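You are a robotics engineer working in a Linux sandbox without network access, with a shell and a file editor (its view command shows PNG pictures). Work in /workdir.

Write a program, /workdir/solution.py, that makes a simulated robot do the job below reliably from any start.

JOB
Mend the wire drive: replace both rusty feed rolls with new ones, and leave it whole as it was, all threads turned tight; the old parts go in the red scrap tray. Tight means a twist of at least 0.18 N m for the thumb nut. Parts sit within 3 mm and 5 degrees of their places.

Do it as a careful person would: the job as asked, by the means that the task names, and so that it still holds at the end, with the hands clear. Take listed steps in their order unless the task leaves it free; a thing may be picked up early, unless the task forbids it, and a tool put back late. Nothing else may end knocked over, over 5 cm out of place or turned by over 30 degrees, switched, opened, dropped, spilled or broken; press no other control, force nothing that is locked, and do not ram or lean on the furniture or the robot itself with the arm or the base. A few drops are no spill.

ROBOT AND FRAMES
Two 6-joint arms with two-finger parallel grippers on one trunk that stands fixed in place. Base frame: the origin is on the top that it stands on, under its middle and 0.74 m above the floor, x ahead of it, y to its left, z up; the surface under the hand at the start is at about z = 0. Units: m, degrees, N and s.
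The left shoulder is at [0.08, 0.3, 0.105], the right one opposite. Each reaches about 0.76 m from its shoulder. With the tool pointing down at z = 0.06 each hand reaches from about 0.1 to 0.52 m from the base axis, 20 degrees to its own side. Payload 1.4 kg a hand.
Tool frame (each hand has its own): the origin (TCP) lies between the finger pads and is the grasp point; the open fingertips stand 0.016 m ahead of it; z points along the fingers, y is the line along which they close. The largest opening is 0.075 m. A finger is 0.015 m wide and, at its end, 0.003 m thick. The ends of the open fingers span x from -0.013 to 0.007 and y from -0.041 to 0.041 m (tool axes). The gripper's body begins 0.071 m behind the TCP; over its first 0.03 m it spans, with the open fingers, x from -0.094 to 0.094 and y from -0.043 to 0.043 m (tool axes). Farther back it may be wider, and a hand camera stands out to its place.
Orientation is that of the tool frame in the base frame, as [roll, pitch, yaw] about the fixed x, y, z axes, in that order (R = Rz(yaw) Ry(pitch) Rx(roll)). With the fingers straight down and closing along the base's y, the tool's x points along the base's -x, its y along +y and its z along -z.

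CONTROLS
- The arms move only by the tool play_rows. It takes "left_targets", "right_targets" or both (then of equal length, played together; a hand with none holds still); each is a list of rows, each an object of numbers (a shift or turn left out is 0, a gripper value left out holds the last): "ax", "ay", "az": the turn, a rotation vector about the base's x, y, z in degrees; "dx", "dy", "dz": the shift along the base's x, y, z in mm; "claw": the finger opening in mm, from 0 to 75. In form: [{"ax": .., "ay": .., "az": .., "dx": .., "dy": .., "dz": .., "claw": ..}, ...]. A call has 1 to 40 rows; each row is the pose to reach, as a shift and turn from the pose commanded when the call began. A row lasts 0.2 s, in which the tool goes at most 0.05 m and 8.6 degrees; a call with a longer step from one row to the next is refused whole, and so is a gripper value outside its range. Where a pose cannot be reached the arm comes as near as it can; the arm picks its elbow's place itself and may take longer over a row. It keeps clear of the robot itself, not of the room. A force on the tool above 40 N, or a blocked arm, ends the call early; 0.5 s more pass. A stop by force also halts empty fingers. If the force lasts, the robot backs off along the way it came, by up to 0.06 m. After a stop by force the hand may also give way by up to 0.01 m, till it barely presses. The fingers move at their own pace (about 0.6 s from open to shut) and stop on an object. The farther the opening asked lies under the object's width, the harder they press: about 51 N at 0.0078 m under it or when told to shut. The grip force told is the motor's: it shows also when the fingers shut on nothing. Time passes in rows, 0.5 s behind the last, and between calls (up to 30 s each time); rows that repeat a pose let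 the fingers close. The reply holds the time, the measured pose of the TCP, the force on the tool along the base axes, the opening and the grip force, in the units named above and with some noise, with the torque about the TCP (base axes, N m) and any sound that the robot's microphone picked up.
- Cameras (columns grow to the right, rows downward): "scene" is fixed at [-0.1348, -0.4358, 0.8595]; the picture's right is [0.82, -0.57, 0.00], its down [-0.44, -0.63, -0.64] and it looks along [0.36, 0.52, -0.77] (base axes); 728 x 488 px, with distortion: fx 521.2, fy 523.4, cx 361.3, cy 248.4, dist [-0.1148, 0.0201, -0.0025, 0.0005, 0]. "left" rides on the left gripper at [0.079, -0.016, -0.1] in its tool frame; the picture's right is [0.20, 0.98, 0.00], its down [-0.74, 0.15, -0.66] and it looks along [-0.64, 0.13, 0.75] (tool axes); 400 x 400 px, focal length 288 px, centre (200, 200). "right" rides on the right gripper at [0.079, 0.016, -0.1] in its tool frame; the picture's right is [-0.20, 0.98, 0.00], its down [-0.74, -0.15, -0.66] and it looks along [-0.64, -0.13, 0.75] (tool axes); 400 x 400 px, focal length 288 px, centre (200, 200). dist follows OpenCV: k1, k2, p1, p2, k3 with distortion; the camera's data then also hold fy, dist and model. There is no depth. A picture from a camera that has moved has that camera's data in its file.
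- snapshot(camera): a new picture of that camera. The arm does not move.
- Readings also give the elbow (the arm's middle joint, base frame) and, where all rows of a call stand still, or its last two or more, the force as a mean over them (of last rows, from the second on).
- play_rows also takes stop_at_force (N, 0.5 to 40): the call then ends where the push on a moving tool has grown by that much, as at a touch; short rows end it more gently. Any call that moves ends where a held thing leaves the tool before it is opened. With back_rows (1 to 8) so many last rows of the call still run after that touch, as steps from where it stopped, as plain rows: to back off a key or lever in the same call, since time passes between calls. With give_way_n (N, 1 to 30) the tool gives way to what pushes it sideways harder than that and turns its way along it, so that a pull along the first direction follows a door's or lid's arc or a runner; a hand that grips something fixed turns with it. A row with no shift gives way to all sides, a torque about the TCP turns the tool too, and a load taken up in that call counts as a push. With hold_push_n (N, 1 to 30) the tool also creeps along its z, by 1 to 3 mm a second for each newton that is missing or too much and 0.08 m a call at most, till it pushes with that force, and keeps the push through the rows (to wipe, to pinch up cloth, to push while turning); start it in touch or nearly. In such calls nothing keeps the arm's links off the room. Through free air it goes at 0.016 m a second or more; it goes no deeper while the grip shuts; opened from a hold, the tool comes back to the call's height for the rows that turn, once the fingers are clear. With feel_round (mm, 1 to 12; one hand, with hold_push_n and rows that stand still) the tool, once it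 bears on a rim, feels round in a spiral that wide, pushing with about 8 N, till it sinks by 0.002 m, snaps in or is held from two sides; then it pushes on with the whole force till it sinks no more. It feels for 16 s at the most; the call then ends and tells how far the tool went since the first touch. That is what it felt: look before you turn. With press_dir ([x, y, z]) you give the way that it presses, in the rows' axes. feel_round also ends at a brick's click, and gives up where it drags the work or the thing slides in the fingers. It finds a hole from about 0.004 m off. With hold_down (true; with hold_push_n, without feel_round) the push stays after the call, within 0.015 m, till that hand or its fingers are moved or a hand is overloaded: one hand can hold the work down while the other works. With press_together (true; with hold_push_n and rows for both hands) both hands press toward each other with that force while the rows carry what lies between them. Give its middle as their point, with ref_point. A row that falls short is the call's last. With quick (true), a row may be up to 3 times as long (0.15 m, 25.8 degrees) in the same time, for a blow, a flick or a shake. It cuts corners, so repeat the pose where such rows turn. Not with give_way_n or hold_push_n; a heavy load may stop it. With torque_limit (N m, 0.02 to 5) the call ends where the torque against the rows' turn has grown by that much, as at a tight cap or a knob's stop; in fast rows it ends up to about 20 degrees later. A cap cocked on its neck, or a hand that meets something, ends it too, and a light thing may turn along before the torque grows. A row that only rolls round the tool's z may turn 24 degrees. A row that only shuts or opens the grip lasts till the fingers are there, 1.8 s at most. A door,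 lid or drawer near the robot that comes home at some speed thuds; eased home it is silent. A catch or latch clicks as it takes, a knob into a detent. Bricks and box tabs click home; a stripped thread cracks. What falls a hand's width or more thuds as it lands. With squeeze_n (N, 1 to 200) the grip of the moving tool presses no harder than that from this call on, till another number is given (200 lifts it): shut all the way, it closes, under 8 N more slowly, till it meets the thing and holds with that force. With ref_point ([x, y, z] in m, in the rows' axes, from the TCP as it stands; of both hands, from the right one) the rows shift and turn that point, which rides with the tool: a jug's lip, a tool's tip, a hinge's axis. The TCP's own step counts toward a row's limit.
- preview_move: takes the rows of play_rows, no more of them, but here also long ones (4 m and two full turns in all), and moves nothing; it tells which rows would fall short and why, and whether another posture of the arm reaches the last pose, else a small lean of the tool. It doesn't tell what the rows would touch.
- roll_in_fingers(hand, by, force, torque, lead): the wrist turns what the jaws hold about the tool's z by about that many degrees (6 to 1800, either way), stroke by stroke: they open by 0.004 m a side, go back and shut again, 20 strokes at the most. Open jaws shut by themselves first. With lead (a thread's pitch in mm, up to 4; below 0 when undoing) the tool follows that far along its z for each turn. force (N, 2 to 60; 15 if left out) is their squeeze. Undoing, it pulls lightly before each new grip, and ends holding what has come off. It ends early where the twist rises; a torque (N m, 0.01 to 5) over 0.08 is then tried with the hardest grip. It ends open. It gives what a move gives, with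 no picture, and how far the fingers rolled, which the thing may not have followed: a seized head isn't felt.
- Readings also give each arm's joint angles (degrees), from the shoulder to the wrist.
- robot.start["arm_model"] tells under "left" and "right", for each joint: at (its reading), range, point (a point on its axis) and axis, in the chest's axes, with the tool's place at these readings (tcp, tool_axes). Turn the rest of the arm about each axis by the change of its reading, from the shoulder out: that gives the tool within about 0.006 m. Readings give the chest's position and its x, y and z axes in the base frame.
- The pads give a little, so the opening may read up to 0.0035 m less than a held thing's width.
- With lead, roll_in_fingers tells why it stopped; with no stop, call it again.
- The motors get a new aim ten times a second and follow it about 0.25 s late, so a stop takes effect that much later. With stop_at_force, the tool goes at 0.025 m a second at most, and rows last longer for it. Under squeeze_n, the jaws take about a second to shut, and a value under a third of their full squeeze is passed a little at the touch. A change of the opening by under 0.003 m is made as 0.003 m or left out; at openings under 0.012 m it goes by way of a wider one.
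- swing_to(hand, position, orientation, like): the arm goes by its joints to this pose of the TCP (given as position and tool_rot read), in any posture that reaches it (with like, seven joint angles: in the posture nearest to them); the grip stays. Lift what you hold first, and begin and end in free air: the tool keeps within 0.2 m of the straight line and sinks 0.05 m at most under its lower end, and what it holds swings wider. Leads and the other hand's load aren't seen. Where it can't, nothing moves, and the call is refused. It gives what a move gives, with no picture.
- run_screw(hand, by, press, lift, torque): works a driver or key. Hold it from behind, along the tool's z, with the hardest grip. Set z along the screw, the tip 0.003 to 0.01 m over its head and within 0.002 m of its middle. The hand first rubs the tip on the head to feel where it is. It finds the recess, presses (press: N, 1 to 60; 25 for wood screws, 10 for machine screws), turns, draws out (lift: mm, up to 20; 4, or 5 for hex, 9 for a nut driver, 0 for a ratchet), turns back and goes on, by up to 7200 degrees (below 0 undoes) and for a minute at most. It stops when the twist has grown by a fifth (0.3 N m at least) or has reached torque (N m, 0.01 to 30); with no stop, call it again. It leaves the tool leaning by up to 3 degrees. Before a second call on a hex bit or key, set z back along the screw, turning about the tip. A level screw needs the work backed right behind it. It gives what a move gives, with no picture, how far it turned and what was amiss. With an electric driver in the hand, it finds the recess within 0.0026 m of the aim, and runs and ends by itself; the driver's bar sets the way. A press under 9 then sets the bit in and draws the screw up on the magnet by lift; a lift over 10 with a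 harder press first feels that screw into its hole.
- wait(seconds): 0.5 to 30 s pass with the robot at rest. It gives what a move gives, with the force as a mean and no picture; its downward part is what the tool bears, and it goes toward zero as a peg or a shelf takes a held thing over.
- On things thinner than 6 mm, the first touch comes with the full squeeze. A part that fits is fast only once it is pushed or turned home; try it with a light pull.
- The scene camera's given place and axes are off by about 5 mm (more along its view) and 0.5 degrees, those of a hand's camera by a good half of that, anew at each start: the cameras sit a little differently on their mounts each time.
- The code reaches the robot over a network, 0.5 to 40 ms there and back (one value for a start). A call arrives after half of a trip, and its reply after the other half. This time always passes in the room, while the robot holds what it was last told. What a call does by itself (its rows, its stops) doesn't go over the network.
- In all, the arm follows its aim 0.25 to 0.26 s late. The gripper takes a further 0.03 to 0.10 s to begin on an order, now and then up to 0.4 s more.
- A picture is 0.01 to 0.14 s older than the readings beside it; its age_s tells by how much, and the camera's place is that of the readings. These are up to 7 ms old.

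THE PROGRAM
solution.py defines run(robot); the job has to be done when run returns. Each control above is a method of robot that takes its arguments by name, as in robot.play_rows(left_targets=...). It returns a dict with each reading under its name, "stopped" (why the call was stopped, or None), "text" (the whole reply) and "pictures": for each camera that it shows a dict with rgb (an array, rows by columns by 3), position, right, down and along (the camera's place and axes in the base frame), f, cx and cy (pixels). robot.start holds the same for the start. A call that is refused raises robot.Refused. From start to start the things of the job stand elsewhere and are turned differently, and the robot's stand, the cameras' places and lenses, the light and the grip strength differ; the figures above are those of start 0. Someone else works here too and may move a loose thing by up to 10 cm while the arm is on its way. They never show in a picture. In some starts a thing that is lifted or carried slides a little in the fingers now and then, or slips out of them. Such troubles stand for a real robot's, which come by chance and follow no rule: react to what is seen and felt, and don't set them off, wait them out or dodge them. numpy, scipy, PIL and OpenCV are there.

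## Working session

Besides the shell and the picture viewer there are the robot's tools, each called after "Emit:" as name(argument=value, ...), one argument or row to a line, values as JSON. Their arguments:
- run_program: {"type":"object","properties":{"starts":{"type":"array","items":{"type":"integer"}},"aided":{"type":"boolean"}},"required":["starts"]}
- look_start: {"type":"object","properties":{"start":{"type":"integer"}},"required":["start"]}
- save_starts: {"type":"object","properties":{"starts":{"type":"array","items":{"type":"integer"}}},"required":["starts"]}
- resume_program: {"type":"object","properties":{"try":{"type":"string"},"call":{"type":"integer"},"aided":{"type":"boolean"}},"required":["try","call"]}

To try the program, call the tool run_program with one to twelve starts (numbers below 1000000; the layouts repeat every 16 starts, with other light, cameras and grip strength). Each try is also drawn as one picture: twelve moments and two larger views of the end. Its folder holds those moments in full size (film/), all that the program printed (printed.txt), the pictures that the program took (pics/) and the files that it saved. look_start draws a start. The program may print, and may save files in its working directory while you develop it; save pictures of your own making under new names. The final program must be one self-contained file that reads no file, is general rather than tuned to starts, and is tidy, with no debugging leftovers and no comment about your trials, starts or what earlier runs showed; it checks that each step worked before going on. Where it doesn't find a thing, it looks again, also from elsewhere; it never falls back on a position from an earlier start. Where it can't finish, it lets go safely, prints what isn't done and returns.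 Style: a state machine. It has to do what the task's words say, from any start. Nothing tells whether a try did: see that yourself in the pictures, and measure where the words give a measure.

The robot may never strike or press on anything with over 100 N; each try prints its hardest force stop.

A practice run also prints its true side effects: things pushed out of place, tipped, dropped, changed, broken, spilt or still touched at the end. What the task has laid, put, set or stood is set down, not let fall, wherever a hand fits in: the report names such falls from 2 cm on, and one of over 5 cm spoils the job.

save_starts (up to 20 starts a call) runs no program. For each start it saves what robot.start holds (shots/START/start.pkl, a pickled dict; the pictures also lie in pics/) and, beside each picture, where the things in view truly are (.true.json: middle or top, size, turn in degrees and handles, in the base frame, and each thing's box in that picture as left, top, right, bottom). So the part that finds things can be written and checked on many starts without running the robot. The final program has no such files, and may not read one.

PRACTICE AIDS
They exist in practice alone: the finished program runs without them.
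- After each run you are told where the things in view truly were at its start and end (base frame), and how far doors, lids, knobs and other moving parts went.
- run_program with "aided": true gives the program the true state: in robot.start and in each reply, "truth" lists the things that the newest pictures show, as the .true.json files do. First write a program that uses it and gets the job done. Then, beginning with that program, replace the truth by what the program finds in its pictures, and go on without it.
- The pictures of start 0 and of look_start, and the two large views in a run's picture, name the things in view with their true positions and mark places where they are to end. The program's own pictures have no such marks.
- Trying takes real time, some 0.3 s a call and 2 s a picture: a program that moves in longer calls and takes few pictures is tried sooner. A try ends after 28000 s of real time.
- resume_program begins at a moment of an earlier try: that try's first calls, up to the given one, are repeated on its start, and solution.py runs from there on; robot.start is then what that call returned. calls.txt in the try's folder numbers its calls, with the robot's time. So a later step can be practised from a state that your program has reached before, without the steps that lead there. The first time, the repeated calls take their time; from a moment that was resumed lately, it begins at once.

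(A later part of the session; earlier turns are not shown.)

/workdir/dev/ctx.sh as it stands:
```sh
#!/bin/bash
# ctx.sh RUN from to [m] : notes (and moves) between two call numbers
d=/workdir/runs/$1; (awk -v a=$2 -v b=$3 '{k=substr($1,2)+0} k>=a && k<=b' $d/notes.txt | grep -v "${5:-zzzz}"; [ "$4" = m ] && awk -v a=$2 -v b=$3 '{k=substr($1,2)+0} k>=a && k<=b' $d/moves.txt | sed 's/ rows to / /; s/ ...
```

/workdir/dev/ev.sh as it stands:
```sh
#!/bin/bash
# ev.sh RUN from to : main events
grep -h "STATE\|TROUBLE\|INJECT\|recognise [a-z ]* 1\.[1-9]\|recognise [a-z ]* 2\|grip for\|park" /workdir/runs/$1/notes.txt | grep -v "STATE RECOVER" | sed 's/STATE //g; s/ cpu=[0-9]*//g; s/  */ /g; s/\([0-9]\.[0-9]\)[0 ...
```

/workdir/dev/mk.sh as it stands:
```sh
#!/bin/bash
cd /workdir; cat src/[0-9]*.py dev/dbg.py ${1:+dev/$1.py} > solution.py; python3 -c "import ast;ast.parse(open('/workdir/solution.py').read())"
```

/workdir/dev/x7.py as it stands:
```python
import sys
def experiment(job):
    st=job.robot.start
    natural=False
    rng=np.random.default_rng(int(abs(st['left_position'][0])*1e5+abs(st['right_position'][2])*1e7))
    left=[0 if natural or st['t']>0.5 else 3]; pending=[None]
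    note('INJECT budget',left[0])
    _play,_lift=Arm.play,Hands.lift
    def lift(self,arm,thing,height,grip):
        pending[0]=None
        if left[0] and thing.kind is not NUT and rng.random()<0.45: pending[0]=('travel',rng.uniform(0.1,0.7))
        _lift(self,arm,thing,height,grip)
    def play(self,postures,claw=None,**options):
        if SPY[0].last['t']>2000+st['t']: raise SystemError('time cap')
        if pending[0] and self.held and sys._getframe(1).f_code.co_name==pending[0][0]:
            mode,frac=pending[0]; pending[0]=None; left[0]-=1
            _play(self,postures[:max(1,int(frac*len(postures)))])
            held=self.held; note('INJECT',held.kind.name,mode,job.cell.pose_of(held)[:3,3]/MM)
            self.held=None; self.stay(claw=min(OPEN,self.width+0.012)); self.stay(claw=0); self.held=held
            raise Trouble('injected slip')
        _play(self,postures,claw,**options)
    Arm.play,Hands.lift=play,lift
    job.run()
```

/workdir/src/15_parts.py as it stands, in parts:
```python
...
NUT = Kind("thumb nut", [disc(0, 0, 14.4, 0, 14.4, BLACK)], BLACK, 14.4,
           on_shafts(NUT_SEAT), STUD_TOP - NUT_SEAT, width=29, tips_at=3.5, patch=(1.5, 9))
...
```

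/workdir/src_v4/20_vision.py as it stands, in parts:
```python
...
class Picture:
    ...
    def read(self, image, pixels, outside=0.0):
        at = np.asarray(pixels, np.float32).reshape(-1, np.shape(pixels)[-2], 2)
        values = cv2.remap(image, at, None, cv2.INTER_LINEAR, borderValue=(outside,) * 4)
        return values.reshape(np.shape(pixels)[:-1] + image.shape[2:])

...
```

```bash
cd /workdir; dev/ctx.sh 045_start170 425 450 m | cut -c1-170 | tail -42
```

```text
#425 l 1 [-0.6 -0.7 0. 0.4 -0.2 0.3] | p [267.2 437.4 32.5] j [-35.7 1. 124.1 51.2 98.6 52.2] w 54.0 F [0.8, 1.4, -0.4]
#426 locate rusty roll 0.64 67 at [277.7 439.2 1.8] tilt 1 err [8.7 -3.8 -4.2] t0
#426 hover error [0.9 -0.5 0.4] 0.5152353183652211
#427 down lag [-0.3 0.2 1.3]
#427 l 3 [0.7 -0.3 -16.3 0.4 0.2 -0. ] | p [268.2 437.4 18. ] j [-35.5 2. 126.6 47.2 98.8 52.3] w 54.0 F [-0.3, 0.7, 1.5]
#428 down lag then [-0.1 0.1 0.8]
#428 l 1 [0.2 -0.2 -1. 0.1 0.2 0. ] | p [268.4 437.3 17.5] j [-35.4 2.1 126.6 47.2 98.8 52.3] w 54.0 F [-0.8, 0.2, 1.5]
#429 l 1 [0. 0. 0. 0. 0. -0. 0.] | p [268.8 437.2 17. ] j [-35.1 2.3 126.5 47.2 99.2 52.4] w 38.8 F [-0.8, 1.0, 0.9]
#430 l 2 [0. 0. 0. -0. 0. 0.] | p [268.8 437.2 17. ] j [-35.1 2.3 126.5 47.2 99.2 52.4] w 38.8 F [-0.5, -0.3, 1.0]
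#431 lifted lag [-1.4 -1.3 -4.8] 0.0388
#431 l 9 [-0.6 -0.5 30.3 0. -0. 0. ] | p [266.5 435.6 42.2] j [-35.2 0.1 122.6 53.9 99.2 52.5] w 38.8 F [-0.5, -0.8, -1.9]
#432 grip 0.82 63 [-0.6 -0. 1.1 -1. -1.5 0.3]
#433 l 38 [109.4 -258.7 12.7 -3.8 2.5 -139. ] | p [377. 177.7 59. ] j [23.1 18.8 96.8 58.1 87.2 -27.2] w 38.8 F [0.7, 0.9, 0.9]
#434 grip 0.81 62 [0.1 -0.1 -0. -0.4 -0. 0.1]
#434 locate rusty roll 0.75 87 at [387.7 222.5 6.4] tilt 0 err [12.7 -2.5 -3.6] t0
#434 locate scrap tray 0.74 101 at [385.8 196. 8.8] tilt 2 err [15.8 -4. -6.2] t0
#435 l 2 [-2.1 -3.7 -23.5 -2.3 3.2 -2.3] | p [373.8 173.4 36.8] j [22.5 21.4 98.6 55.8 83.6 -29.9] w 38.8 F [2.6, -1.5, 0.8]
#436 l 1 [-0. -0.1 -4.3 0.3 0.1 -0.4] | p [373.9 173.5 32.2] j [22.5 21.8 99.1 55. 83.6 -30.2] w 38.8 F [-0.1, 0.1, 0.7]
#437 lower z 26.6 lag [-0.2 -0. 1. ] F [-1.8, 0.9, 0.7]
#437 l 1 [0.1 -0. -3. -0. -0. 0. ] | p [373.7 173.2 29.4] j [22.6 21.9 99.6 54.3 83.6 -30.2] w 38.8 F [-1.8, 0.9, 0.7]
#438 lower z 23.6 lag [0.2 0.5 1. ] F [0.2, -0.5, 0.3]
#438 l 1 [0.1 -0. -3. -0. -0. 0. ] | p [374.2 173.7 26.4] j [22.5 22.2 99.9 53.7 83.6 -30.3] w 38.8 F [0.2, -0.5, 0.3]
#439 lower z 19.9 lag [0. -0. 0.2] F [-3.8, 0.6, 0.9]
#439 l 1 [-0.1 -0.5 -3. 0.2 0.1 -0.1] | p [374.1 173.1 22.7] j [22.8 22.8 99.9 53.6 83.8 -30.4] w 38.8 F [-3.8, 0.6, 0.9]
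#440 lower z 19.9 lag [0.2 0.5 3.3] F [-0.6, 0.1, 2.9]
#440 set down at [384.6 166.4 -0.5]
#440 l 1 [0.1 -0. -3. -0. -0. 0. ] | p [374.3 173.6 22.8] j [22.7 22.8 99.9 53.6 83.8 -30.4] w 38.8 F [-0.6, 0.1, 2.9]
#441 l 1 [0.2 0.5 3.4 0.1 0.3 -0.1] | p [374.3 174.3 23. ] j [22.5 22.8 99.9 53.6 83.8 -30.5] w 38.8 F [-0.6, -1.1, 0.3]
#442 l 1 [0. 0. 0. -0. 0. -0. 54.] | p [374.5 174.3 22.9] j [22.5 22.8 99.9 53.6 83.8 -30.8] w 54.0 F [-1.2, -0.3, -0.1]
#443 l 4 [-0.5 0.2 24.6 -0. -0. 0. ] | p [374.3 174.5 44.4] j [22.5 22. 96. 59. 83.8 -30.8] w 54.0 F [0.1, 0.0, -1.2]
#444 locate rusty roll 0.75 95 at [387.5 223.4 6.9] tilt 0 err [12.5 -1.6 -3.1] t0
#444 locate rusty roll 0.74 74 at [384.3 168. 6.4] tilt 0 err [12.3 -2. -3.6] t0
#444 locate scrap tray 0.81 116 at [384.5 198.5 10.9] tilt 2 err [14.5 -1.5 -4.1] t0
#444 STATE ROLL_ON t=873 cpu=19
#445 l 19 [-123.9 316.1 176.2 3.8 -14.5 97.4] | p [253.6 491.1 223.5] j [-44.2 -3.8 85. 79.8 90.5 -0.8] w 54.0 F [0.9, 0.9, 0.7]
```

```bash
cd /workdir; dev/ev.sh 045_start170 | cut -c1-900; echo; dev/ev.sh 044_start170 | cut -c1-900;  echo; grep "INJECT\|TROUBLE\|set down\|recognise [a-z ]* 1\.[1-9]" runs/032_start170/notes.txt | cut -c1-150 | head -20
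```

```text
#387 SCRAP_ROLL t=779
#387 grip for rusty roll inf None
#387 grip for rusty roll 5.6 (left, r50, w40, h-112, 0.04)
#401 park rusty roll [280. 420. 0.] 99.7 tilt 17
#403 INJECT
#405 TROUBLE SCRAP_ROLL injected slip
#410 FIND_PARTS t=822
#420 recognise rusty roll 1.53 0.91 t2 h95 at [277.9 439. 3.1] tilt 2 err [ 8.9 -4. -2.9] t0
#420 SCRAP_ROLL t=840
#420 grip for rusty roll 3.1 (left, r10, w8, h90, 0.04)
#444 ROLL_ON t=873

#387 SCRAP_ROLL t=779
#387 grip for rusty roll inf None
#387 grip for rusty roll 5.6 (left, r50, w40, h-112, 0.04)
#400 park rusty roll [280. 420. 0.] 99.7 tilt 17
#402 INJECT
#404 TROUBLE SCRAP_ROLL injected slip
#409 FIND_PARTS t=822
#419 recognise rusty roll 1.53 0.90 t4 h-43 at [275.7 443.1 3.2] tilt 4 err [ 8.7 -3.9 -2.8] t0
#419 SCRAP_ROLL t=840
#419 grip for rusty roll 2.7 (left, r10, w6, h-41, 0.04)
#442 ROLL_ON t=870

#0 INJECT budget 3
#52 set down at [ 239.7 -540.     1.6]
#139 TROUBLE NUT_OFF stopped in row 1 (right hand): the held thing left the tool; the commanded pose is now the measured one
#154 recognise thumb nut 1.69 0.78 t1 h174 | 1.29 0.78 t179 h-6 | 1.22 0.74 t44 h-95 at [163.4 -22.1   9.3] tilt 1 err [14.4  4.9  0.3] t0
#240 set down at [200.1  59.8   3.2]
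#259 INJECT rusty roll travel [386.9  70.4 169.2]
#261 TROUBLE SCRAP_ROLL injected slip
#276 recognise rusty roll 1.58 0.89 t1 h4 | 1.56 0.89 t179 h-176 at [384.1  73.4   2.8] tilt 1 err [12.1 -0.6 -3.2] t0
#289 INJECT rusty roll travel [386.7 133.8  94.2]
#291 TROUBLE SCRAP_ROLL injected slip
#306 recognise rusty roll 1.52 0.85 t5 h-104 | 1.50 0.85 t175 h76 at [383.3 221.9   6.8] tilt 5 err [ 8.3 -3.1 -3.2] t0
#322 INJECT rusty roll travel [381.8  -9.9 164.5]
#324 TROUBLE SCRAP_ROLL injected slip
#387 recognise rusty roll 1.77 0.95 t89 h68 | 1.77 0.95 t91 h-112 at [157.4 178.4  18.5] tilt 89 err [14.4 -0.6 -1.5] t90
#409 set down at [239.8 420.7   4.9]
#441 set down at [382.1 167.8   0. ]
```

Emit:
resume_program(
  try="032_start170",
  call=276,
  aided=true,
)

```text
start 170: the program ran to its end; ended at 618 s after 99 calls; force stops 0; side effects: none; picture: runs/046_start170/film.png
truly, at the start (base frame, m): new feed roll middle [0.183, -0.173, 0.006], turned -104.0 degrees; new feed roll middle [0.427, -0.313, 0.006], turned 27.0 degrees; roll guard middle [0.288, -0.1, 0.111], turned -90.0 degrees; scrap top [0.37, 0.2, 0.004], turned -90.0 degrees; red scrap tray middle [0.37, 0.2, 0.015], turned -90.0 degrees; peg board middle [0.3, -0.37, 0.01], turned -90.0 degrees; leaflet middle [0.617, -0.047, 0.133], turned -93.0 degrees
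truly, at the end (base frame, m): new feed roll middle [0.183, -0.173, 0.006], turned -104.0 degrees; new feed roll middle [0.427, -0.313, 0.006], turned 27.0 degrees; roll guard middle [0.235, -0.544, 0.033], turned -179.0 degrees; rusty feed roll middle [0.37, 0.231, 0.01], turned -67.0 degrees; rusty feed roll middle [0.374, 0.169, 0.01], turned -69.0 degrees; scrap top [0.37, 0.2, 0.004], turned -90.0 degrees; peg board middle [0.3, -0.37, 0.01], turned -90.0 degrees; red scrap tray middle [0.37, 0.2, 0.015], turned -90.0 degrees
restored (np.float64(0.0003999999999999976), '/workdir/runs/032_start170/ck_276.pkl', 276)
SCRAP_ROLL: injected slip
```

```bash
cd /workdir; dev/ev.sh 046_start170 | cut -c1-900
```

```text
#276 SCRAP_ROLL t=487
#276 grip for rusty roll 3.8 (left, r10, w9, h-0, 0.04)
#292 INJECT
#294 TROUBLE SCRAP_ROLL injected slip
#299 FIND_PARTS t=515
#309 recognise rusty roll 1.51 0.85 t7 h-133 at [382.9 230.6 6.7] tilt 7 err [ 7.9 -2.4 -3.3] t0
#309 SCRAP_ROLL t=537
#309 grip for rusty roll 2.4 (left, r10, w3, h-126, 0.04)
#309 grip for rusty roll 3.9 (left, r10, w3, h-126, 0.04)
#344 SCRAP_ROLL t=578
#344 grip for rusty roll 3.9 (left, r30, w30, h-70, 0.04)
#374 ROLL_ON t=614
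```

```bash
cd /workdir; grep -H "left the tool\|has slipped" runs/0{2[5-9],3*,4*}/printed.txt | sed 's#runs/##; s#/printed.txt##; s/; the commanded.*//; s/: the held thing left the tool//' | cut -c1-100
```

```text
030_start128:ROLL_ON: stopped in row 7 (right hand)
030_start129:SCRAP_ROLL: stopped in row 8 (left hand)
030_start130:SCRAP_ROLL: stopped in row 4 (left hand)
030_start130:SCRAP_ROLL: stopped in row 9 (left hand)
030_start135:ROLL_ON: stopped in row 9 (left hand)
030_start136:ROLL_ON: stopped in row 13 (right hand)
031_start144:GUARD_OFF: stopped in row 7 (left hand)
031_start147:GUARD_OFF: stopped in row 14 (left hand)
032_start170:NUT_OFF: stopped in row 1 (right hand)
032_start171:SCRAP_ROLL: stopped in row 9 (left hand)
033_start187:ROLL_ON: stopped in row 4 (left hand)
040_start171:ROLL_ON: stopped in row 7 (right hand)
043_start168:SCRAP_ROLL: stopped in row 9 (left hand)grep: runs/02[5-9]/printed.txt: No such file or directory
```

```bash
cd /workdir; grep -H "left the tool\|has slipped" runs/02[3-9]*/printed.txt | sed 's#runs/##; s#/printed.txt##; s/; the commanded.*//; s/: the held thing left the tool//' | cut -c1-100; dev/ctx.sh 032_start170 133 141 m | cut -c1-170
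```

```text
024_start40:ROLL_ON: stopped in row 8 (left hand)
025_start37:SCRAP_ROLL: stopped in row 7 (left hand)
025_start42:GUARD_OFF: stopped in row 13 (right hand)
026_start1:<run_path>.Trouble: stopped in row 7 (right hand)
026_start2:<run_path>.Trouble: stopped in row 10 (left hand)
027_start42:ROLL_ON: stopped in row 9 (right hand)
027_start46:GUARD_OFF: stopped in row 9 (left hand)
027_start46:PUT_ASIDE: stopped in row 33 (right hand)
028_start105:SCRAP_ROLL: stopped in row 10 (left hand)
029_start115:SCRAP_ROLL: stopped in row 6 (left hand)
029_start119:GUARD_OFF: stopped in row 6 (left hand)
#133 r 14 [0.4 -3.1 -0.7 -7.2 -1.4 -159.8] | p [308.2 -75.2 126.8] j [48.8 15.1 86.7 80.5 88.3 -91.9] w 27.0 F [1.3, 1.1, 0.7]
#134 pull from z 128.9 rose 7.3 lag [-0. -1.2 -1. ] 0.027
#134 r 1 [0.1 0.1 9. 0. -0. 0. ] | p [307.6 -76.4 134.2] j [48.7 15.2 85. 82.4 88.2 -92.4] w 27.0 F [-2.0, -1.6, -2.2]
#135 lifted lag [0.5 -1.6 -2.9] 0.027
#135 r 6 [0.2 0.2 19.9 0.5 -0.6 0. ] | p [308.3 -76.6 152.2] j [48.7 15.1 80.9 86.1 88.3 -92.4] w 27.0 F [1.2, -0.1, -1.9]
#136 grip 0.80 25 [-0.5 -0. -0.1 -0. -0.6 0. ]
#136 drive 0.68 254 jump [-0.5 0.6 0.2 -0.1 -0. 0. ]
#136 locate new roll 0.82 23 at [190.3 -171.9 0.6] tilt 0 err [7.3 1.1 -5.4] t0
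#136 locate scrap tray 0.78 55 at [381.6 211.2 10. ] tilt 1 err [11.6 11.2 -5. ] t0
#136 park thumb nut [160. -20. 0.] 69.94350327788092 tilt 0
#137 r 28 [-156.3 41.1 -92.1 -4.2 -2.8 -71.3] | p [152. -34.9 66.6] j [70.7 15.2 101.1 66.2 90.2 1.1] w 27.7 F [0.6, 4.5, 2.5]
#138 grip 0.61 34 [5.8 0.2 19.3 0.8 22.6 0.1]
#139 TXT ['stopped in row 1 (right hand): the held thing left the tool; the commanded pose is now the measured one']
#139 TROUBLE NUT_OFF stopped in row 1 (right hand): the held thing left the tool; the commanded pose is now the measured one
#139 STATE RECOVER t=251 cpu=30
#139 r 4 [-1.9 -6.1 -14.6 21.6 -6.8 0. ] | p [150.9 -35.9 62.5] j [70.8 14.7 102.7 64.7 89.9 1.1] w 0.0 F [-0.8, -1.0, -1.2]
#140 r 1 [-0. -0. 0. 0. 0. 0.] | p [150.9 -35.8 62.6] j [70.8 14.7 102.7 64.7 89.9 1.1] w 0.0 F [-0.1, -0.8, 0.2]
#141 r 3 [0. 0. 0. 0. 0. -0. 0.] | p [150.9 -35.8 62.6] j [70.8 14.7 102.7 64.7 89.9 1.1] w 0.0 F [-0.3, -0.4, -0.4]
```

```bash
cd /workdir; python3 - <<'E'
s=open('dev/x7.py').read()
s=s.replace("if left[0] and thing.kind is not NUT and rng.random()<0.45: pending[0]=('travel',rng.uniform(0.1,0.7))","if left[0] and rng.random()<(0.15 if thing.kind is NUT else 0.5): pending[0]=('go',int(rng.integers(3,15)))")
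s=s.replace("_play(self,postures[:max(1,int(frac*len(postures)))])","_play(self,postures[:max(1,min(frac,len(postures)-1))])")
open('dev/x12.py','w').write(s)
E
dev/mk.sh x12
```

```text
(no output)
```

Emit:
run_program(
  starts=[192,193,194,195,196,197,198,199,200,201,202,203],
  aided=true,
)

```text
start 192: the program ran to its end; ended at 2001 s after 930 calls; force stops 0; side effects: wd nut0 is still touched; picture: runs/047_start192/film.png
truly, at the start (base frame, m): new feed roll middle [0.147, -0.223, 0.006], turned -41.0 degrees; new feed roll middle [0.163, -0.049, 0.006], turned 6.0 degrees; roll guard middle [0.238, 0.0, 0.111], turned -90.0 degrees; scrap top [0.32, 0.3, 0.004], turned -90.0 degrees; red scrap tray middle [0.32, 0.3, 0.015], turned -90.0 degrees; peg board middle [0.25, -0.27, 0.01], turned -90.0 degrees; leaflet middle [0.625, 0.11, 0.133], turned -100.0 degrees
truly, at the end (base frame, m): new feed roll middle [0.254, 0.033, 0.096], turned -143.0 degrees; new feed roll middle [0.254, -0.033, 0.096], turned -57.0 degrees; thumb nut middle [0.254, 0.033, 0.111], turned 113.0 degrees; thumb nut middle [0.255, -0.503, 0.009], turned 61.0 degrees; roll guard middle [0.378, 0.191, 0.033], turned 13.0 degrees; rusty feed roll middle [0.317, 0.333, 0.01], turned 60.0 degrees; rusty feed roll middle [0.318, 0.272, 0.01], turned -113.0 degrees; scrap top [0.319, 0.302, 0.004], turned -89.0 degrees; red scrap tray middle [0.319, 0.302, 0.015], turned -89.0 degrees; peg board middle [0.25, -0.27, 0.01], turned -90.0 degrees; leaflet middle [0.625, 0.11, 0.133], turned -100.0 degrees
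GUARD_OFF: stopped in row 12 (left hand): the held thing left the tool; the commanded pose is now the measured one
SCRAP_ROLL: injected slip
SCRAP_ROLL: injected slip
ROLL_ON: the new roll is not where it was
ROLL_ON: the new roll can't be taken as it is needed
FIND_PARTS: stopped in row 9 (left hand): the held thing left the tool; the commanded pose is now the measured one
Traceback (most recent call last):
  File "solution.py", line 2548, in run
    (globals().get('experiment') or Job.run)(job)
    ~~~~~~~~~~~~~~~~~~~~~~~~~~~~~~~~~~~~~~~~^^^^^
  File "solution.py", line 2573, in experiment
    job.run()
    ~~~~~~~^^
  File "solution.py", line 2260, in run
    self.state = getattr(self, self.state.name.lower())()
                 ~~~~~~~~~~~~~~~~~~~~~~~~~~~~~~~~~~~~~~^^
  File "solution.py", line 2423, in tighten
    self.hands.tighten(self.slack(NUT)[0])
    ~~~~~~~~~~~~~~~~~~^^^^^^^^^^^^^^^^^^^^
  File "solution.py", line 2197, in tighten
    self.close_on(arm, nut)
    ~~~~~~~~~~~~~^^^^^^^^^^
  File "solution.py", line 1751, in close_on
    arm.stay(2)
    ~~~~~~~~^^^
  File "solution.py", line 1108, in stay
    self.play([self.wanted + self.offsets] * rows, **options)
    ~~~~~~~~~^^^^^^^^^^^^^^^^^^^^^^^^^^^^^^^^^^^^^^^^^^^^^^^^
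  File "solution.py", line 2564, in play
    if SPY[0].last['t']>2000+st['t']: raise SystemError('time cap')
                                      ^^^^^^^^^^^^^^^^^^^^^^^^^^^^^
SystemError: time cap

start 193: the program ran to its end; ended at 1841 s after 1194 calls; force stops 0; side effects: none; picture: runs/047_start193/film.png
truly, at the start (base frame, m): new feed roll middle [0.433, -0.29, 0.006], turned 124.0 degrees; new feed roll middle [0.286, -0.463, 0.006], turned -33.0 degrees; roll guard middle [0.288, -0.05, 0.111], turned -90.0 degrees; rusty feed roll middle [0.304, -0.017, 0.096], turned -90.0 degrees; rusty feed roll middle [0.304, -0.083, 0.096], turned -90.0 degrees; scrap top [0.37, 0.25, 0.004], turned -90.0 degrees; red scrap tray middle [0.37, 0.25, 0.015], turned -90.0 degrees; peg board middle [0.3, -0.32, 0.01], turned -90.0 degrees; leaflet middle [0.67, -0.036, 0.133], turned -96.0 degrees
truly, at the end (base frame, m): new feed roll middle [0.304, -0.017, 0.096], turned 58.0 degrees; roll guard middle [0.288, -0.05, 0.111], turned -90.0 degrees; rusty feed roll middle [0.372, 0.279, 0.01], turned -61.0 degrees; rusty feed roll middle [0.369, 0.22, 0.01], turned -68.0 degrees; scrap top [0.37, 0.25, 0.004], turned -90.0 degrees; peg board middle [0.3, -0.32, 0.01], turned -90.0 degrees; red scrap tray middle [0.37, 0.25, 0.015], turned -90.0 degrees
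GUARD_OFF: injected slip
ROLL_ON: injected slip
ROLL_ON: injected slip
GUARD_ON: the guard can't be made out
GUARD_ON: the guard can't be made out
GUARD_ON: the guard can't be made out
done: rusty rolls in the tray, 2 of 2
done: new rolls on their shafts, 2 of 2
done: thumb nuts tight, 2 of 2
done: guard clicked home, 1 of 1

start 194: the program ran to its end; ended at 1498 s after 887 calls; force stops 0; side effects: wd worn1 was dropped, not set down; picture: runs/047_start194/film.png
truly, at the start (base frame, m): new feed roll middle [0.278, -0.081, 0.013], turned -5.0 degrees; new feed roll middle [0.101, 0.072, 0.006], turned 56.0 degrees; roll guard middle [0.188, 0.05, 0.111], turned -90.0 degrees; scrap top [0.27, 0.35, 0.004], turned -90.0 degrees; red scrap tray middle [0.27, 0.35, 0.015], turned -90.0 degrees; peg board middle [0.278, -0.174, 0.01], turned -67.0 degrees; leaflet middle [0.554, 0.157, 0.133], turned -88.0 degrees
truly, at the end (base frame, m): roll guard middle [0.188, 0.05, 0.111], turned -90.0 degrees; rusty feed roll middle [0.271, 0.381, 0.01], turned -10.0 degrees; rusty feed roll middle [0.27, 0.32, 0.01], turned -9.0 degrees; scrap top [0.27, 0.35, 0.004], turned -90.0 degrees; red scrap tray middle [0.27, 0.35, 0.015], turned -90.0 degrees; peg board middle [0.278, -0.174, 0.01], turned -67.0 degrees
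GUARD_OFF: injected slip
SCRAP_ROLL: injected slip
ROLL_ON: there is less room round the new roll than it seemed
ROLL_ON: there is less room round the new roll than it seemed
ROLL_ON: there is less room round the new roll than it seemed
ROLL_ON: the left hand does not get to its place
ROLL_ON: there is less room round the new roll than it seemed
ROLL_ON: injected slip
ROLL_ON: there is less room round the new roll than it seemed
done: rusty rolls in the tray, 2 of 2
done: new rolls on their shafts, 2 of 2
done: thumb nuts tight, 2 of 2
done: guard clicked home, 1 of 1

start 195: the program ran to its end; ended at 1215 s after 787 calls; force stops 0; side effects: wd worn0 was dropped, not set down; picture: runs/047_start195/film.png
truly, at the start (base frame, m): new feed roll middle [0.427, -0.239, 0.006], turned 134.0 degrees; new feed roll middle [0.227, -0.132, 0.006], turned -162.0 degrees; roll guard middle [0.288, 0.0, 0.111], turned -90.0 degrees; scrap top [0.37, 0.3, 0.004], turned -90.0 degrees; red scrap tray middle [0.37, 0.3, 0.015], turned -90.0 degrees; peg board middle [0.3, -0.27, 0.01], turned -90.0 degrees; leaflet middle [0.628, 0.013, 0.133], turned -105.0 degrees
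truly, at the end (base frame, m): roll guard middle [0.288, 0.0, 0.111], turned -90.0 degrees; rusty feed roll middle [0.37, 0.27, 0.01], turned -134.0 degrees; rusty feed roll middle [0.371, 0.331, 0.01], turned 17.0 degrees; scrap top [0.37, 0.3, 0.004], turned -90.0 degrees; red scrap tray middle [0.37, 0.3, 0.015], turned -90.0 degrees; peg board middle [0.3, -0.27, 0.01], turned -90.0 degrees
GUARD_OFF: injected slip
SCRAP_ROLL: injected slip
SCRAP_ROLL: injected slip
GUARD_ON: the guard is not where it was
done: rusty rolls in the tray, 2 of 2
done: new rolls on their shafts, 2 of 2
done: thumb nuts tight, 2 of 2
done: guard clicked home, 1 of 1

start 196: the program ran to its end; ended at 1342 s after 863 calls; force stops 0; side effects: wd worn0 was dropped, not set down; picture: runs/047_start196/film.png
truly, at the start (base frame, m): new feed roll middle [0.213, -0.101, 0.006], turned 35.0 degrees; new feed roll middle [0.172, -0.007, 0.006], turned 85.0 degrees; roll guard middle [0.238, 0.05, 0.111], turned -90.0 degrees; rusty feed roll middle [0.254, 0.017, 0.096], turned -90.0 degrees; scrap top [0.32, 0.35, 0.004], turned -90.0 degrees; red scrap tray middle [0.32, 0.35, 0.015], turned -90.0 degrees; peg board middle [0.25, -0.22, 0.01], turned -90.0 degrees; leaflet middle [0.55, -0.02, 0.133], turned -99.0 degrees
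truly, at the end (base frame, m): new feed roll middle [0.254, 0.017, 0.096], turned 38.0 degrees; roll guard middle [0.238, 0.05, 0.111], turned -90.0 degrees; rusty feed roll middle [0.319, 0.38, 0.01], turned -92.0 degrees; rusty feed roll middle [0.318, 0.321, 0.01], turned 30.0 degrees; scrap top [0.32, 0.35, 0.004], turned -90.0 degrees; red scrap tray middle [0.32, 0.35, 0.015], turned -90.0 degrees; peg board middle [0.25, -0.22, 0.01], turned -90.0 degrees
GUARD_OFF: injected slip
SCRAP_ROLL: injected slip
SCRAP_ROLL: injected slip
done: rusty rolls in the tray, 2 of 2
done: new rolls on their shafts, 2 of 2
done: thumb nuts tight, 2 of 2
done: guard clicked home, 1 of 1

start 197: the program ran to its end; ended at 901 s after 510 calls; force stops 0; side effects: none; picture: runs/047_start197/film.png
truly, at the start (base frame, m): new feed roll middle [0.274, -0.376, 0.006], turned -124.0 degrees; new feed roll middle [0.457, -0.363, 0.014], turned -132.0 degrees; roll guard middle [0.288, -0.1, 0.111], turned -90.0 degrees; rusty feed roll middle [0.304, -0.067, 0.096], turned -90.0 degrees; rusty feed roll middle [0.304, -0.133, 0.096], turned -90.0 degrees; scrap top [0.37, 0.2, 0.004], turned -90.0 degrees; peg board middle [0.409, -0.344, 0.01], turned -83.0 degrees; red scrap tray middle [0.37, 0.2, 0.015], turned -90.0 degrees; leaflet middle [0.609, 0.008, 0.133], turned -72.0 degrees
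truly, at the end (base frame, m): new feed roll middle [0.274, -0.376, 0.006], turned -124.0 degrees; new feed roll middle [0.457, -0.363, 0.014], turned -132.0 degrees; thumb nut middle [0.178, -0.522, 0.009], turned 52.0 degrees; thumb nut middle [0.152, -0.022, 0.009], turned -161.0 degrees; roll guard middle [0.37, -0.462, 0.032], turned 153.0 degrees; rusty feed roll middle [0.395, 0.272, 0.023], turned -177.0 degrees; rusty feed roll middle [0.304, -0.133, 0.096], turned -90.0 degrees; scrap top [0.367, 0.206, 0.004], turned -87.0 degrees; peg board middle [0.41, -0.344, 0.01], turned -83.0 degrees; red scrap tray middle [0.367, 0.206, 0.015], turned -87.0 degrees
GUARD_OFF: injected slip
SCRAP_ROLL: injected slip
SCRAP_ROLL: the fingers did not get the rusty roll
SCRAP_ROLL: the fingers do not get down beside the rusty roll
SCRAP_ROLL: there is less room round the rusty roll than it seemed
SCRAP_ROLL: the fingers do not get down beside the rusty roll
SCRAP_ROLL: there is less room round the rusty roll than it seemed
SCRAP_ROLL: the fingers did not get the rusty roll
SCRAP_ROLL: the fingers did not get the rusty roll
NOT DONE: rusty rolls in the tray, 0 of 2
NOT DONE: new rolls on their shafts, 0 of 2
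NOT DONE: thumb nuts tight, 0 of 2
NOT DONE: guard clicked home, 0 of 1

start 198: the program ran to its end; ended at 1477 s after 914 calls; force stops 0; side effects: none; picture: runs/047_start198/film.png
truly, at the start (base frame, m): new feed roll middle [0.21, -0.126, 0.006], turned -48.0 degrees; new feed roll middle [0.46, -0.191, 0.006], turned -32.0 degrees; roll guard middle [0.288, -0.1, 0.111], turned -90.0 degrees; rusty feed roll middle [0.304, -0.133, 0.096], turned -90.0 degrees; scrap top [0.37, 0.2, 0.004], turned -90.0 degrees; red scrap tray middle [0.37, 0.2, 0.015], turned -90.0 degrees; peg board middle [0.3, -0.37, 0.01], turned -90.0 degrees; leaflet middle [0.671, -0.204, 0.133], turned -86.0 degrees
truly, at the end (base frame, m): new feed roll middle [0.304, -0.133, 0.096], turned -96.0 degrees; roll guard middle [0.288, -0.1, 0.111], turned 90.0 degrees; rusty feed roll middle [0.383, 0.241, 0.01], turned 15.0 degrees; rusty feed roll middle [0.386, 0.183, 0.01], turned -109.0 degrees; scrap top [0.384, 0.212, 0.004], turned -89.0 degrees; peg board middle [0.3, -0.37, 0.01], turned -90.0 degrees; red scrap tray middle [0.384, 0.212, 0.015], turned -89.0 degrees
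GUARD_OFF: injected slip
SCRAP_ROLL: injected slip
SCRAP_ROLL: injected slip
SCRAP_ROLL: stopped in row 1 (right hand): the held thing left the tool; the commanded pose is now the measured one
SCRAP_ROLL: the right arm can't follow that way
done: rusty rolls in the tray, 2 of 2
done: new rolls on their shafts, 2 of 2
done: thumb nuts tight, 2 of 2
done: guard clicked home, 1 of 1

start 199: the program ran to its end; ended at 1237 s after 730 calls; force stops 0; side effects: none; picture: runs/047_start199/film.png
truly, at the start (base frame, m): new feed roll middle [0.236, -0.023, 0.006], turned 72.0 degrees; new feed roll middle [0.114, -0.113, 0.006], turned 166.0 degrees; roll guard middle [0.288, 0.1, 0.111], turned -90.0 degrees; scrap top [0.37, 0.4, 0.004], turned -90.0 degrees; red scrap tray middle [0.37, 0.4, 0.015], turned -90.0 degrees; peg board middle [0.3, -0.17, 0.01], turned -90.0 degrees; leaflet middle [0.622, 0.18, 0.133], turned -76.0 degrees
truly, at the end (base frame, m): new feed roll middle [0.304, 0.133, 0.096], turned 82.0 degrees; roll guard middle [0.288, 0.1, 0.111], turned -90.0 degrees; rusty feed roll middle [0.369, 0.428, 0.01], turned 46.0 degrees; rusty feed roll middle [0.369, 0.369, 0.01], turned 31.0 degrees; scrap top [0.37, 0.4, 0.004], turned -90.0 degrees; red scrap tray middle [0.37, 0.4, 0.015], turned -90.0 degrees; peg board middle [0.3, -0.17, 0.01], turned -90.0 degrees
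NUT_ON: injected slip
NUT_ON: injected slip
GUARD_ON: injected slip
done: rusty rolls in the tray, 2 of 2
done: new rolls on their shafts, 2 of 2
done: thumb nuts tight, 2 of 2
done: guard clicked home, 1 of 1

start 200: the program ran to its end; ended at 1277 s after 780 calls; force stops 0; side effects: wd worn1 was dropped, not set down; picture: runs/047_start200/film.png
truly, at the start (base frame, m): new feed roll middle [0.297, -0.144, 0.006], turned -52.0 degrees; new feed roll middle [0.086, -0.119, 0.006], turned 172.0 degrees; roll guard middle [0.188, 0.0, 0.111], turned -90.0 degrees; scrap top [0.27, 0.3, 0.004], turned -90.0 degrees; red scrap tray middle [0.27, 0.3, 0.015], turned -90.0 degrees; peg board middle [0.2, -0.27, 0.01], turned -90.0 degrees; leaflet middle [0.552, 0.015, 0.133], turned -94.0 degrees
truly, at the end (base frame, m): roll guard middle [0.188, 0.0, 0.111], turned -90.0 degrees; rusty feed roll middle [0.269, 0.329, 0.01], turned 50.0 degrees; rusty feed roll middle [0.274, 0.265, 0.01], turned -49.0 degrees; scrap top [0.27, 0.299, 0.004], turned -90.0 degrees; red scrap tray middle [0.27, 0.299, 0.015], turned -90.0 degrees; peg board middle [0.2, -0.27, 0.01], turned -90.0 degrees
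NUT_OFF: injected slip
SCRAP_ROLL: injected slip
ROLL_ON: injected slip
ROLL_ON: there is less room round the new roll than it seemed
done: rusty rolls in the tray, 2 of 2
done: new rolls on their shafts, 2 of 2
done: thumb nuts tight, 2 of 2
done: guard clicked home, 1 of 1

start 201: the program ran to its end; ended at 2002 s after 877 calls; force stops 0; side effects: wd worn1 was dropped, not set down; wd roll1 was dropped, not set down; wd guard was dropped, not set down; picture: runs/047_start201/film.png
truly, at the start (base frame, m): new feed roll middle [0.363, -0.272, 0.006], turned 119.0 degrees; new feed roll middle [0.242, -0.208, 0.018], turned 42.0 degrees; roll guard middle [0.288, -0.05, 0.111], turned -90.0 degrees; scrap top [0.37, 0.25, 0.004], turned -90.0 degrees; red scrap tray middle [0.37, 0.25, 0.015], turned -90.0 degrees; peg board middle [0.189, -0.23, 0.01], turned -124.0 degrees; leaflet middle [0.642, -0.156, 0.133], turned -87.0 degrees
truly, at the end (base frame, m): new feed roll middle [0.363, -0.272, 0.006], turned 119.0 degrees; new feed roll middle [0.273, -0.149, 0.006], turned 75.0 degrees; thumb nut middle [0.23, -0.515, 0.009], turned 57.0 degrees; thumb nut middle [0.354, -0.472, 0.009], turned 88.0 degrees; roll guard middle [0.352, -0.32, 0.033], turned -19.0 degrees; rusty feed roll middle [0.37, 0.281, 0.01], turned -72.0 degrees; rusty feed roll middle [0.369, 0.268, 0.022], turned 72.0 degrees; scrap top [0.37, 0.25, 0.004], turned -90.0 degrees; peg board middle [0.191, -0.229, 0.01], turned -123.0 degrees; red scrap tray middle [0.37, 0.25, 0.015], turned -90.0 degrees; leaflet middle [0.642, -0.156, 0.133], turned -87.0 degrees
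GUARD_OFF: injected slip
SCRAP_ROLL: injected slip
the rusty roll is nowhere to be seen
ROLL_ON: injected slip
Traceback (most recent call last):
  File "solution.py", line 2548, in run
    (globals().get('experiment') or Job.run)(job)
    ~~~~~~~~~~~~~~~~~~~~~~~~~~~~~~~~~~~~~~~~^^^^^
  File "solution.py", line 2573, in experiment
    job.run()
    ~~~~~~~^^
  File "solution.py", line 2260, in run
    self.state = getattr(self, self.state.name.lower())()
                 ~~~~~~~~~~~~~~~~~~~~~~~~~~~~~~~~~~~~~~^^
  File "solution.py", line 2344, in find_parts
    if self.hands.find(thing):
       ~~~~~~~~~~~~~~~^^^^^^^
  File "solution.py", line 1664, in find
    self.examine(thing, point)
    ~~~~~~~~~~~~^^^^^^^^^^^^^^
  File "solution.py", line 1639, in examine
    arm, picture = self.view(point, arms, side=side)
                   ~~~~~~~~~^^^^^^^^^^^^^^^^^^^^^^^^
  File "solution.py", line 1607, in view
    self.travel(best[1], best[2], None if best[1].held else OPEN)
    ~~~~~~~~~~~^^^^^^^^^^^^^^^^^^^^^^^^^^^^^^^^^^^^^^^^^^^^^^^^^^
  File "solution.py", line 1584, in travel
    return arm.go(np.vstack([arm.posture, *legs]), opening)
           ~~~~~~^^^^^^^^^^^^^^^^^^^^^^^^^^^^^^^^^^^^^^^^^^
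  File "solution.py", line 1062, in go
    self.play(postures, claw)
    ~~~~~~~~~^^^^^^^^^^^^^^^^
  File "solution.py", line 2564, in play
    if SPY[0].last['t']>2000+st['t']: raise SystemError('time cap')
                                      ^^^^^^^^^^^^^^^^^^^^^^^^^^^^^
SystemError: time cap

start 202: the program ran to its end; ended at 1567 s after 947 calls; force stops 0; side effects: wd worn0 was dropped, not set down; picture: runs/047_start202/film.png
truly, at the start (base frame, m): new feed roll middle [0.183, -0.173, 0.006], turned -104.0 degrees; new feed roll middle [0.427, -0.313, 0.006], turned 27.0 degrees; roll guard middle [0.288, -0.1, 0.111], turned -90.0 degrees; scrap top [0.37, 0.2, 0.004], turned -90.0 degrees; red scrap tray middle [0.37, 0.2, 0.015], turned -90.0 degrees; peg board middle [0.3, -0.37, 0.01], turned -90.0 degrees; leaflet middle [0.617, -0.047, 0.133], turned -93.0 degrees
truly, at the end (base frame, m): roll guard middle [0.288, -0.1, 0.111], turned 90.0 degrees; rusty feed roll middle [0.37, 0.232, 0.01], turned 156.0 degrees; rusty feed roll middle [0.372, 0.17, 0.01], turned 30.0 degrees; scrap top [0.371, 0.2, 0.004], turned -90.0 degrees; peg board middle [0.299, -0.372, 0.01], turned -90.0 degrees; red scrap tray middle [0.371, 0.2, 0.015], turned -90.0 degrees
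GUARD_OFF: injected slip
SCRAP_ROLL: injected slip
SCRAP_ROLL: the rusty roll is not where it was
SCRAP_ROLL: injected slip
SCRAP_ROLL: stopped in row 5 (left hand): the held thing left the tool; the commanded pose is now the measured one
GUARD_ON: the guard can't be made out
GUARD_ON: the guard can't be made out
GUARD_ON: the guard can't be made out
GUARD_ON: the guard can't be made out
GUARD_ON: the guard can't be made out
done: rusty rolls in the tray, 2 of 2
done: new rolls on their shafts, 2 of 2
done: thumb nuts tight, 2 of 2
done: guard clicked home, 1 of 1

start 203: the program ran to its end; ended at 2001 s after 983 calls; force stops 0; side effects: none; picture: runs/047_start203/film.png
truly, at the start (base frame, m): new feed roll middle [0.114, -0.105, 0.006], turned 7.0 degrees; new feed roll middle [0.336, 0.03, 0.006], turned -165.0 degrees; roll guard middle [0.188, 0.1, 0.111], turned -90.0 degrees; red scrap tray middle [0.27, 0.4, 0.015], turned -90.0 degrees; peg board middle [0.2, -0.17, 0.01], turned -90.0 degrees; leaflet middle [0.54, 0.025, 0.133], turned -82.0 degrees
truly, at the end (base frame, m): new feed roll middle [0.204, 0.133, 0.096], turned -75.0 degrees; new feed roll middle [0.204, 0.067, 0.096], turned 179.0 degrees; thumb nut middle [0.204, 0.133, 0.11], turned 39.0 degrees; thumb nut middle [0.204, 0.067, 0.11], turned 40.0 degrees; roll guard middle [0.133, 0.186, 0.032], turned -128.0 degrees; rusty feed roll middle [0.271, 0.431, 0.01], turned 132.0 degrees; rusty feed roll middle [0.271, 0.37, 0.01], turned -18.0 degrees; scrap top [0.269, 0.4, 0.004], turned -90.0 degrees; red scrap tray middle [0.269, 0.4, 0.015], turned -90.0 degrees; peg board middle [0.2, -0.17, 0.01], turned -90.0 degrees
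GUARD_OFF: injected slip
the guard is nowhere to be seen
SCRAP_ROLL: injected slip
SCRAP_ROLL: the left arm can't follow that way
SCRAP_ROLL: injected slip
GUARD_ON: the guard is not where it was
Traceback (most recent call last):
  File "solution.py", line 2548, in run
    (globals().get('experiment') or Job.run)(job)
    ~~~~~~~~~~~~~~~~~~~~~~~~~~~~~~~~~~~~~~~~^^^^^
  File "solution.py", line 2573, in experiment
    job.run()
    ~~~~~~~^^
  File "solution.py", line 2260, in run
    self.state = getattr(self, self.state.name.lower())()
                 ~~~~~~~~~~~~~~~~~~~~~~~~~~~~~~~~~~~~~~^^
  File "solution.py", line 2427, in guard_on
    self.hands.put_on(self.hands.take(self.guard, self.hands.seating(GUARD, 0)), 0)
                      ~~~~~~~~~~~~~~~^^^^^^^^^^^^^^^^^^^^^^^^^^^^^^^^^^^^^^^^^^
  File "solution.py", line 1808, in take
    self.move(thing, use)
    ~~~~~~~~~^^^^^^^^^^^^
  File "solution.py", line 1827, in move
    self.drag(thing)
    ~~~~~~~~~^^^^^^^
  File "solution.py", line 1878, in drag
    arm.relax()
    ~~~~~~~~~^^
  File "solution.py", line 1112, in relax
    self.play([self.posture])
    ~~~~~~~~~^^^^^^^^^^^^^^^^
  File "solution.py", line 2564, in play
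    if SPY[0].last['t']>2000+st['t']: raise SystemError('time cap')
                                      ^^^^^^^^^^^^^^^^^^^^^^^^^^^^^
SystemError: time cap
```

```bash
cd /workdir; cp dev/solution_clean_033.py solution.py
```

```text
(no output)
```

```bash
cd /workdir; for s in 194 195 196 200 202; do echo "== $s"; grep "INJECT [rgtn]\|TROUBLE SCRAP\|set down\|recognise rusty [a-z ]* 1\.[1-9]\|STATE SCRAP\|grip for rusty" runs/047_start$s/notes.txt | awk '/STATE SCRAP/{p=1} p' | sed 's/  */ /g; s/\([0-9]\.[0-9]\)[0-9]*/\1/g' | cut -c1-130 | head -16; done
```

```text
== 194
#261 STATE SCRAP_ROLL t=485 cpu=49
#261 grip for rusty roll 3.8 ('left', 'rel lean 0', 'world lean 0', 'heading -80', 0.0)
#284 set down at [272.2 372.8 1.7]
#288 STATE SCRAP_ROLL t=521 cpu=55
#288 grip for rusty roll 2.2 ('left', 'rel lean 10', 'world lean 10', 'heading -70', 0.0)
#301 INJECT rusty roll go [290.4 273.2 163.5]
#303 TROUBLE SCRAP_ROLL injected slip
#318 recognise rusty roll 1.6 0.8 t5 h-152 | 1.5 0.8 t175 h28 at [286.3 270.3 32.6] tilt 5 err [ 1.3 -6.7 -3.4] t0
#318 STATE SCRAP_ROLL t=575 cpu=68
#318 grip for rusty roll 2.1 ('left', 'rel lean 0', 'world lean 5', 'heading 20', 0.0)
#343 set down at [271.8 313.1 0.6]
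#528 INJECT new roll go [279.1 -92.1 66.1]
== 195
#289 STATE SCRAP_ROLL t=499 cpu=53
#289 grip for rusty roll 2.7 ('left', 'rel lean 10', 'world lean 10', 'heading -80', 0.0)
#304 INJECT rusty roll go [357.4 253.5 156.5]
#306 TROUBLE SCRAP_ROLL injected slip
#321 recognise rusty roll 1.5 0.9 t5 h-125 | 1.5 0.9 t175 h55 at [353.7 252.5 6.1] tilt 5 err [-17.3 -3.5 -3.9] t0
#321 STATE SCRAP_ROLL t=552 cpu=64
#321 grip for rusty roll 2.3 ('left', 'rel lean 10', 'world lean 5', 'heading 64', 0.0)
#321 grip for rusty roll 4.0 ('left', 'rel lean 0', 'world lean 5', 'heading 64', 0.0)
#347 set down at [352.8 267.8 -0.9]
#351 STATE SCRAP_ROLL t=587 cpu=69
#351 grip for rusty roll 2.6 ('left', 'rel lean 10', 'world lean 10', 'heading -70', 0.0)
#365 INJECT rusty roll go [378.6 227. 162.8]
#367 TROUBLE SCRAP_ROLL injected slip
#382 recognise rusty roll 1.6 0.9 t1 h100 | 1.5 0.9 t179 h-80 at [376.3 223.3 32.4] tilt 1 err [-15.7 -2.7 -3.6] t0
#382 STATE SCRAP_ROLL t=642 cpu=84
#382 grip for rusty roll 1.4 ('left', 'rel lean 10', 'world lean 10', 'heading -7', 0.0)
== 196
#247 STATE SCRAP_ROLL t=427 cpu=38
#247 grip for rusty roll 2.3 ('left', 'rel lean 10', 'world lean 10', 'heading -80', 0.0)
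#261 INJECT rusty roll go [327.3 329.5 161.1]
#263 TROUBLE SCRAP_ROLL injected slip
#278 recognise rusty roll 1.5 0.9 t4 h-170 | 1.5 0.9 t176 h10 at [324.7 328.1 7.1] tilt 4 err [-5.3 -3.9 -2.9] t0
#278 STATE SCRAP_ROLL t=481 cpu=49
#278 grip for rusty roll 2.9 ('left', 'rel lean 0', 'world lean 4', 'heading 2', 0.0)
#278 grip for rusty roll 5.1 ('left', 'rel lean 10', 'world lean 14', 'heading 2', 0.0)
#296 INJECT rusty roll go [325.5 327.1 57.6]
#298 TROUBLE SCRAP_ROLL injected slip
#313 recognise rusty roll 1.5 0.8 t5 h-157 | 1.4 0.8 t175 h23 at [322.6 327.4 6.8] tilt 5 err [-6.4 -3.6 -3.2] t0
#313 STATE SCRAP_ROLL t=528 cpu=57
#313 grip for rusty roll 2.5 ('left', 'rel lean 0', 'world lean 5', 'heading 8', 0.0)
#313 grip for rusty roll 4.3 ('left', 'rel lean 10', 'world lean 15', 'heading 18', 0.0)
#337 set down at [315.2 377.4 0.6]
#341 STATE SCRAP_ROLL t=559 cpu=61
== 200
#281 STATE SCRAP_ROLL t=510 cpu=55
#281 grip for rusty roll 2.4 ('left', 'rel lean 10', 'world lean 10', 'heading -80', 0.0)
#306 set down at [273.5 334.8 0.4]
#310 STATE SCRAP_ROLL t=552 cpu=62
#310 grip for rusty roll 3.0 ('left', 'rel lean 10', 'world lean 10', 'heading -70', 0.0)
#323 INJECT rusty roll go [284. 249.7 163.5]
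#325 TROUBLE SCRAP_ROLL injected slip
#340 recognise rusty roll 1.4 0.8 t3 h-55 | 1.4 0.8 t177 h125 at [280.7 250.1 8.6] tilt 3 err [ 3.7 1.1 -1.4] t0
#340 STATE SCRAP_ROLL t=610 cpu=74
#340 grip for rusty roll 2.1 ('left', 'rel lean 0', 'world lean 3', 'heading -263', 0.0)
#340 grip for rusty roll 3.5 ('left', 'rel lean 10', 'world lean 8', 'heading -83', 0.0)
#368 set down at [281.5 264.7 -0.1]
#421 INJECT new roll go [ 87.3 -109.3 222.1]
== 202
#242 STATE SCRAP_ROLL t=424 cpu=44
#242 grip for rusty roll 3.5 ('left', 'rel lean 20', 'world lean 20', 'heading -80', 0.0)
#260 INJECT rusty roll go [380.7 240.9 139.3]
#262 TROUBLE SCRAP_ROLL injected slip
#277 recognise rusty roll 1.4 0.8 t3 h-112 | 1.4 0.8 t177 h68 at [381.1 241. 5.7] tilt 3 err [ 6.1 -2. -4.3] t0
#277 STATE SCRAP_ROLL t=485 cpu=55
#277 grip for rusty roll 2.6 ('left', 'rel lean 0', 'world lean 3', 'heading -101', 0.0)
#277 grip for rusty roll 3.8 ('left', 'rel lean 10', 'world lean 8', 'heading -101', 0.0)
#285 TROUBLE SCRAP_ROLL the rusty roll is not where it was
#289 STATE SCRAP_ROLL t=504 cpu=60
#289 grip for rusty roll 4.0 ('left', 'rel lean 10', 'world lean 10', 'heading 88', 0.0)
#289 grip for rusty roll 5.4 ('left', 'rel lean 10', 'world lean 10', 'heading 88', 0.0)
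#312 set down at [378.4 228.6 -0.8]
#316 STATE SCRAP_ROLL t=542 cpu=64
#316 grip for rusty roll 3.9 ('left', 'rel lean 30', 'world lean 30', 'heading -70', 0.0)
#332 INJECT rusty roll go [395.7 117.9 165.3]
```

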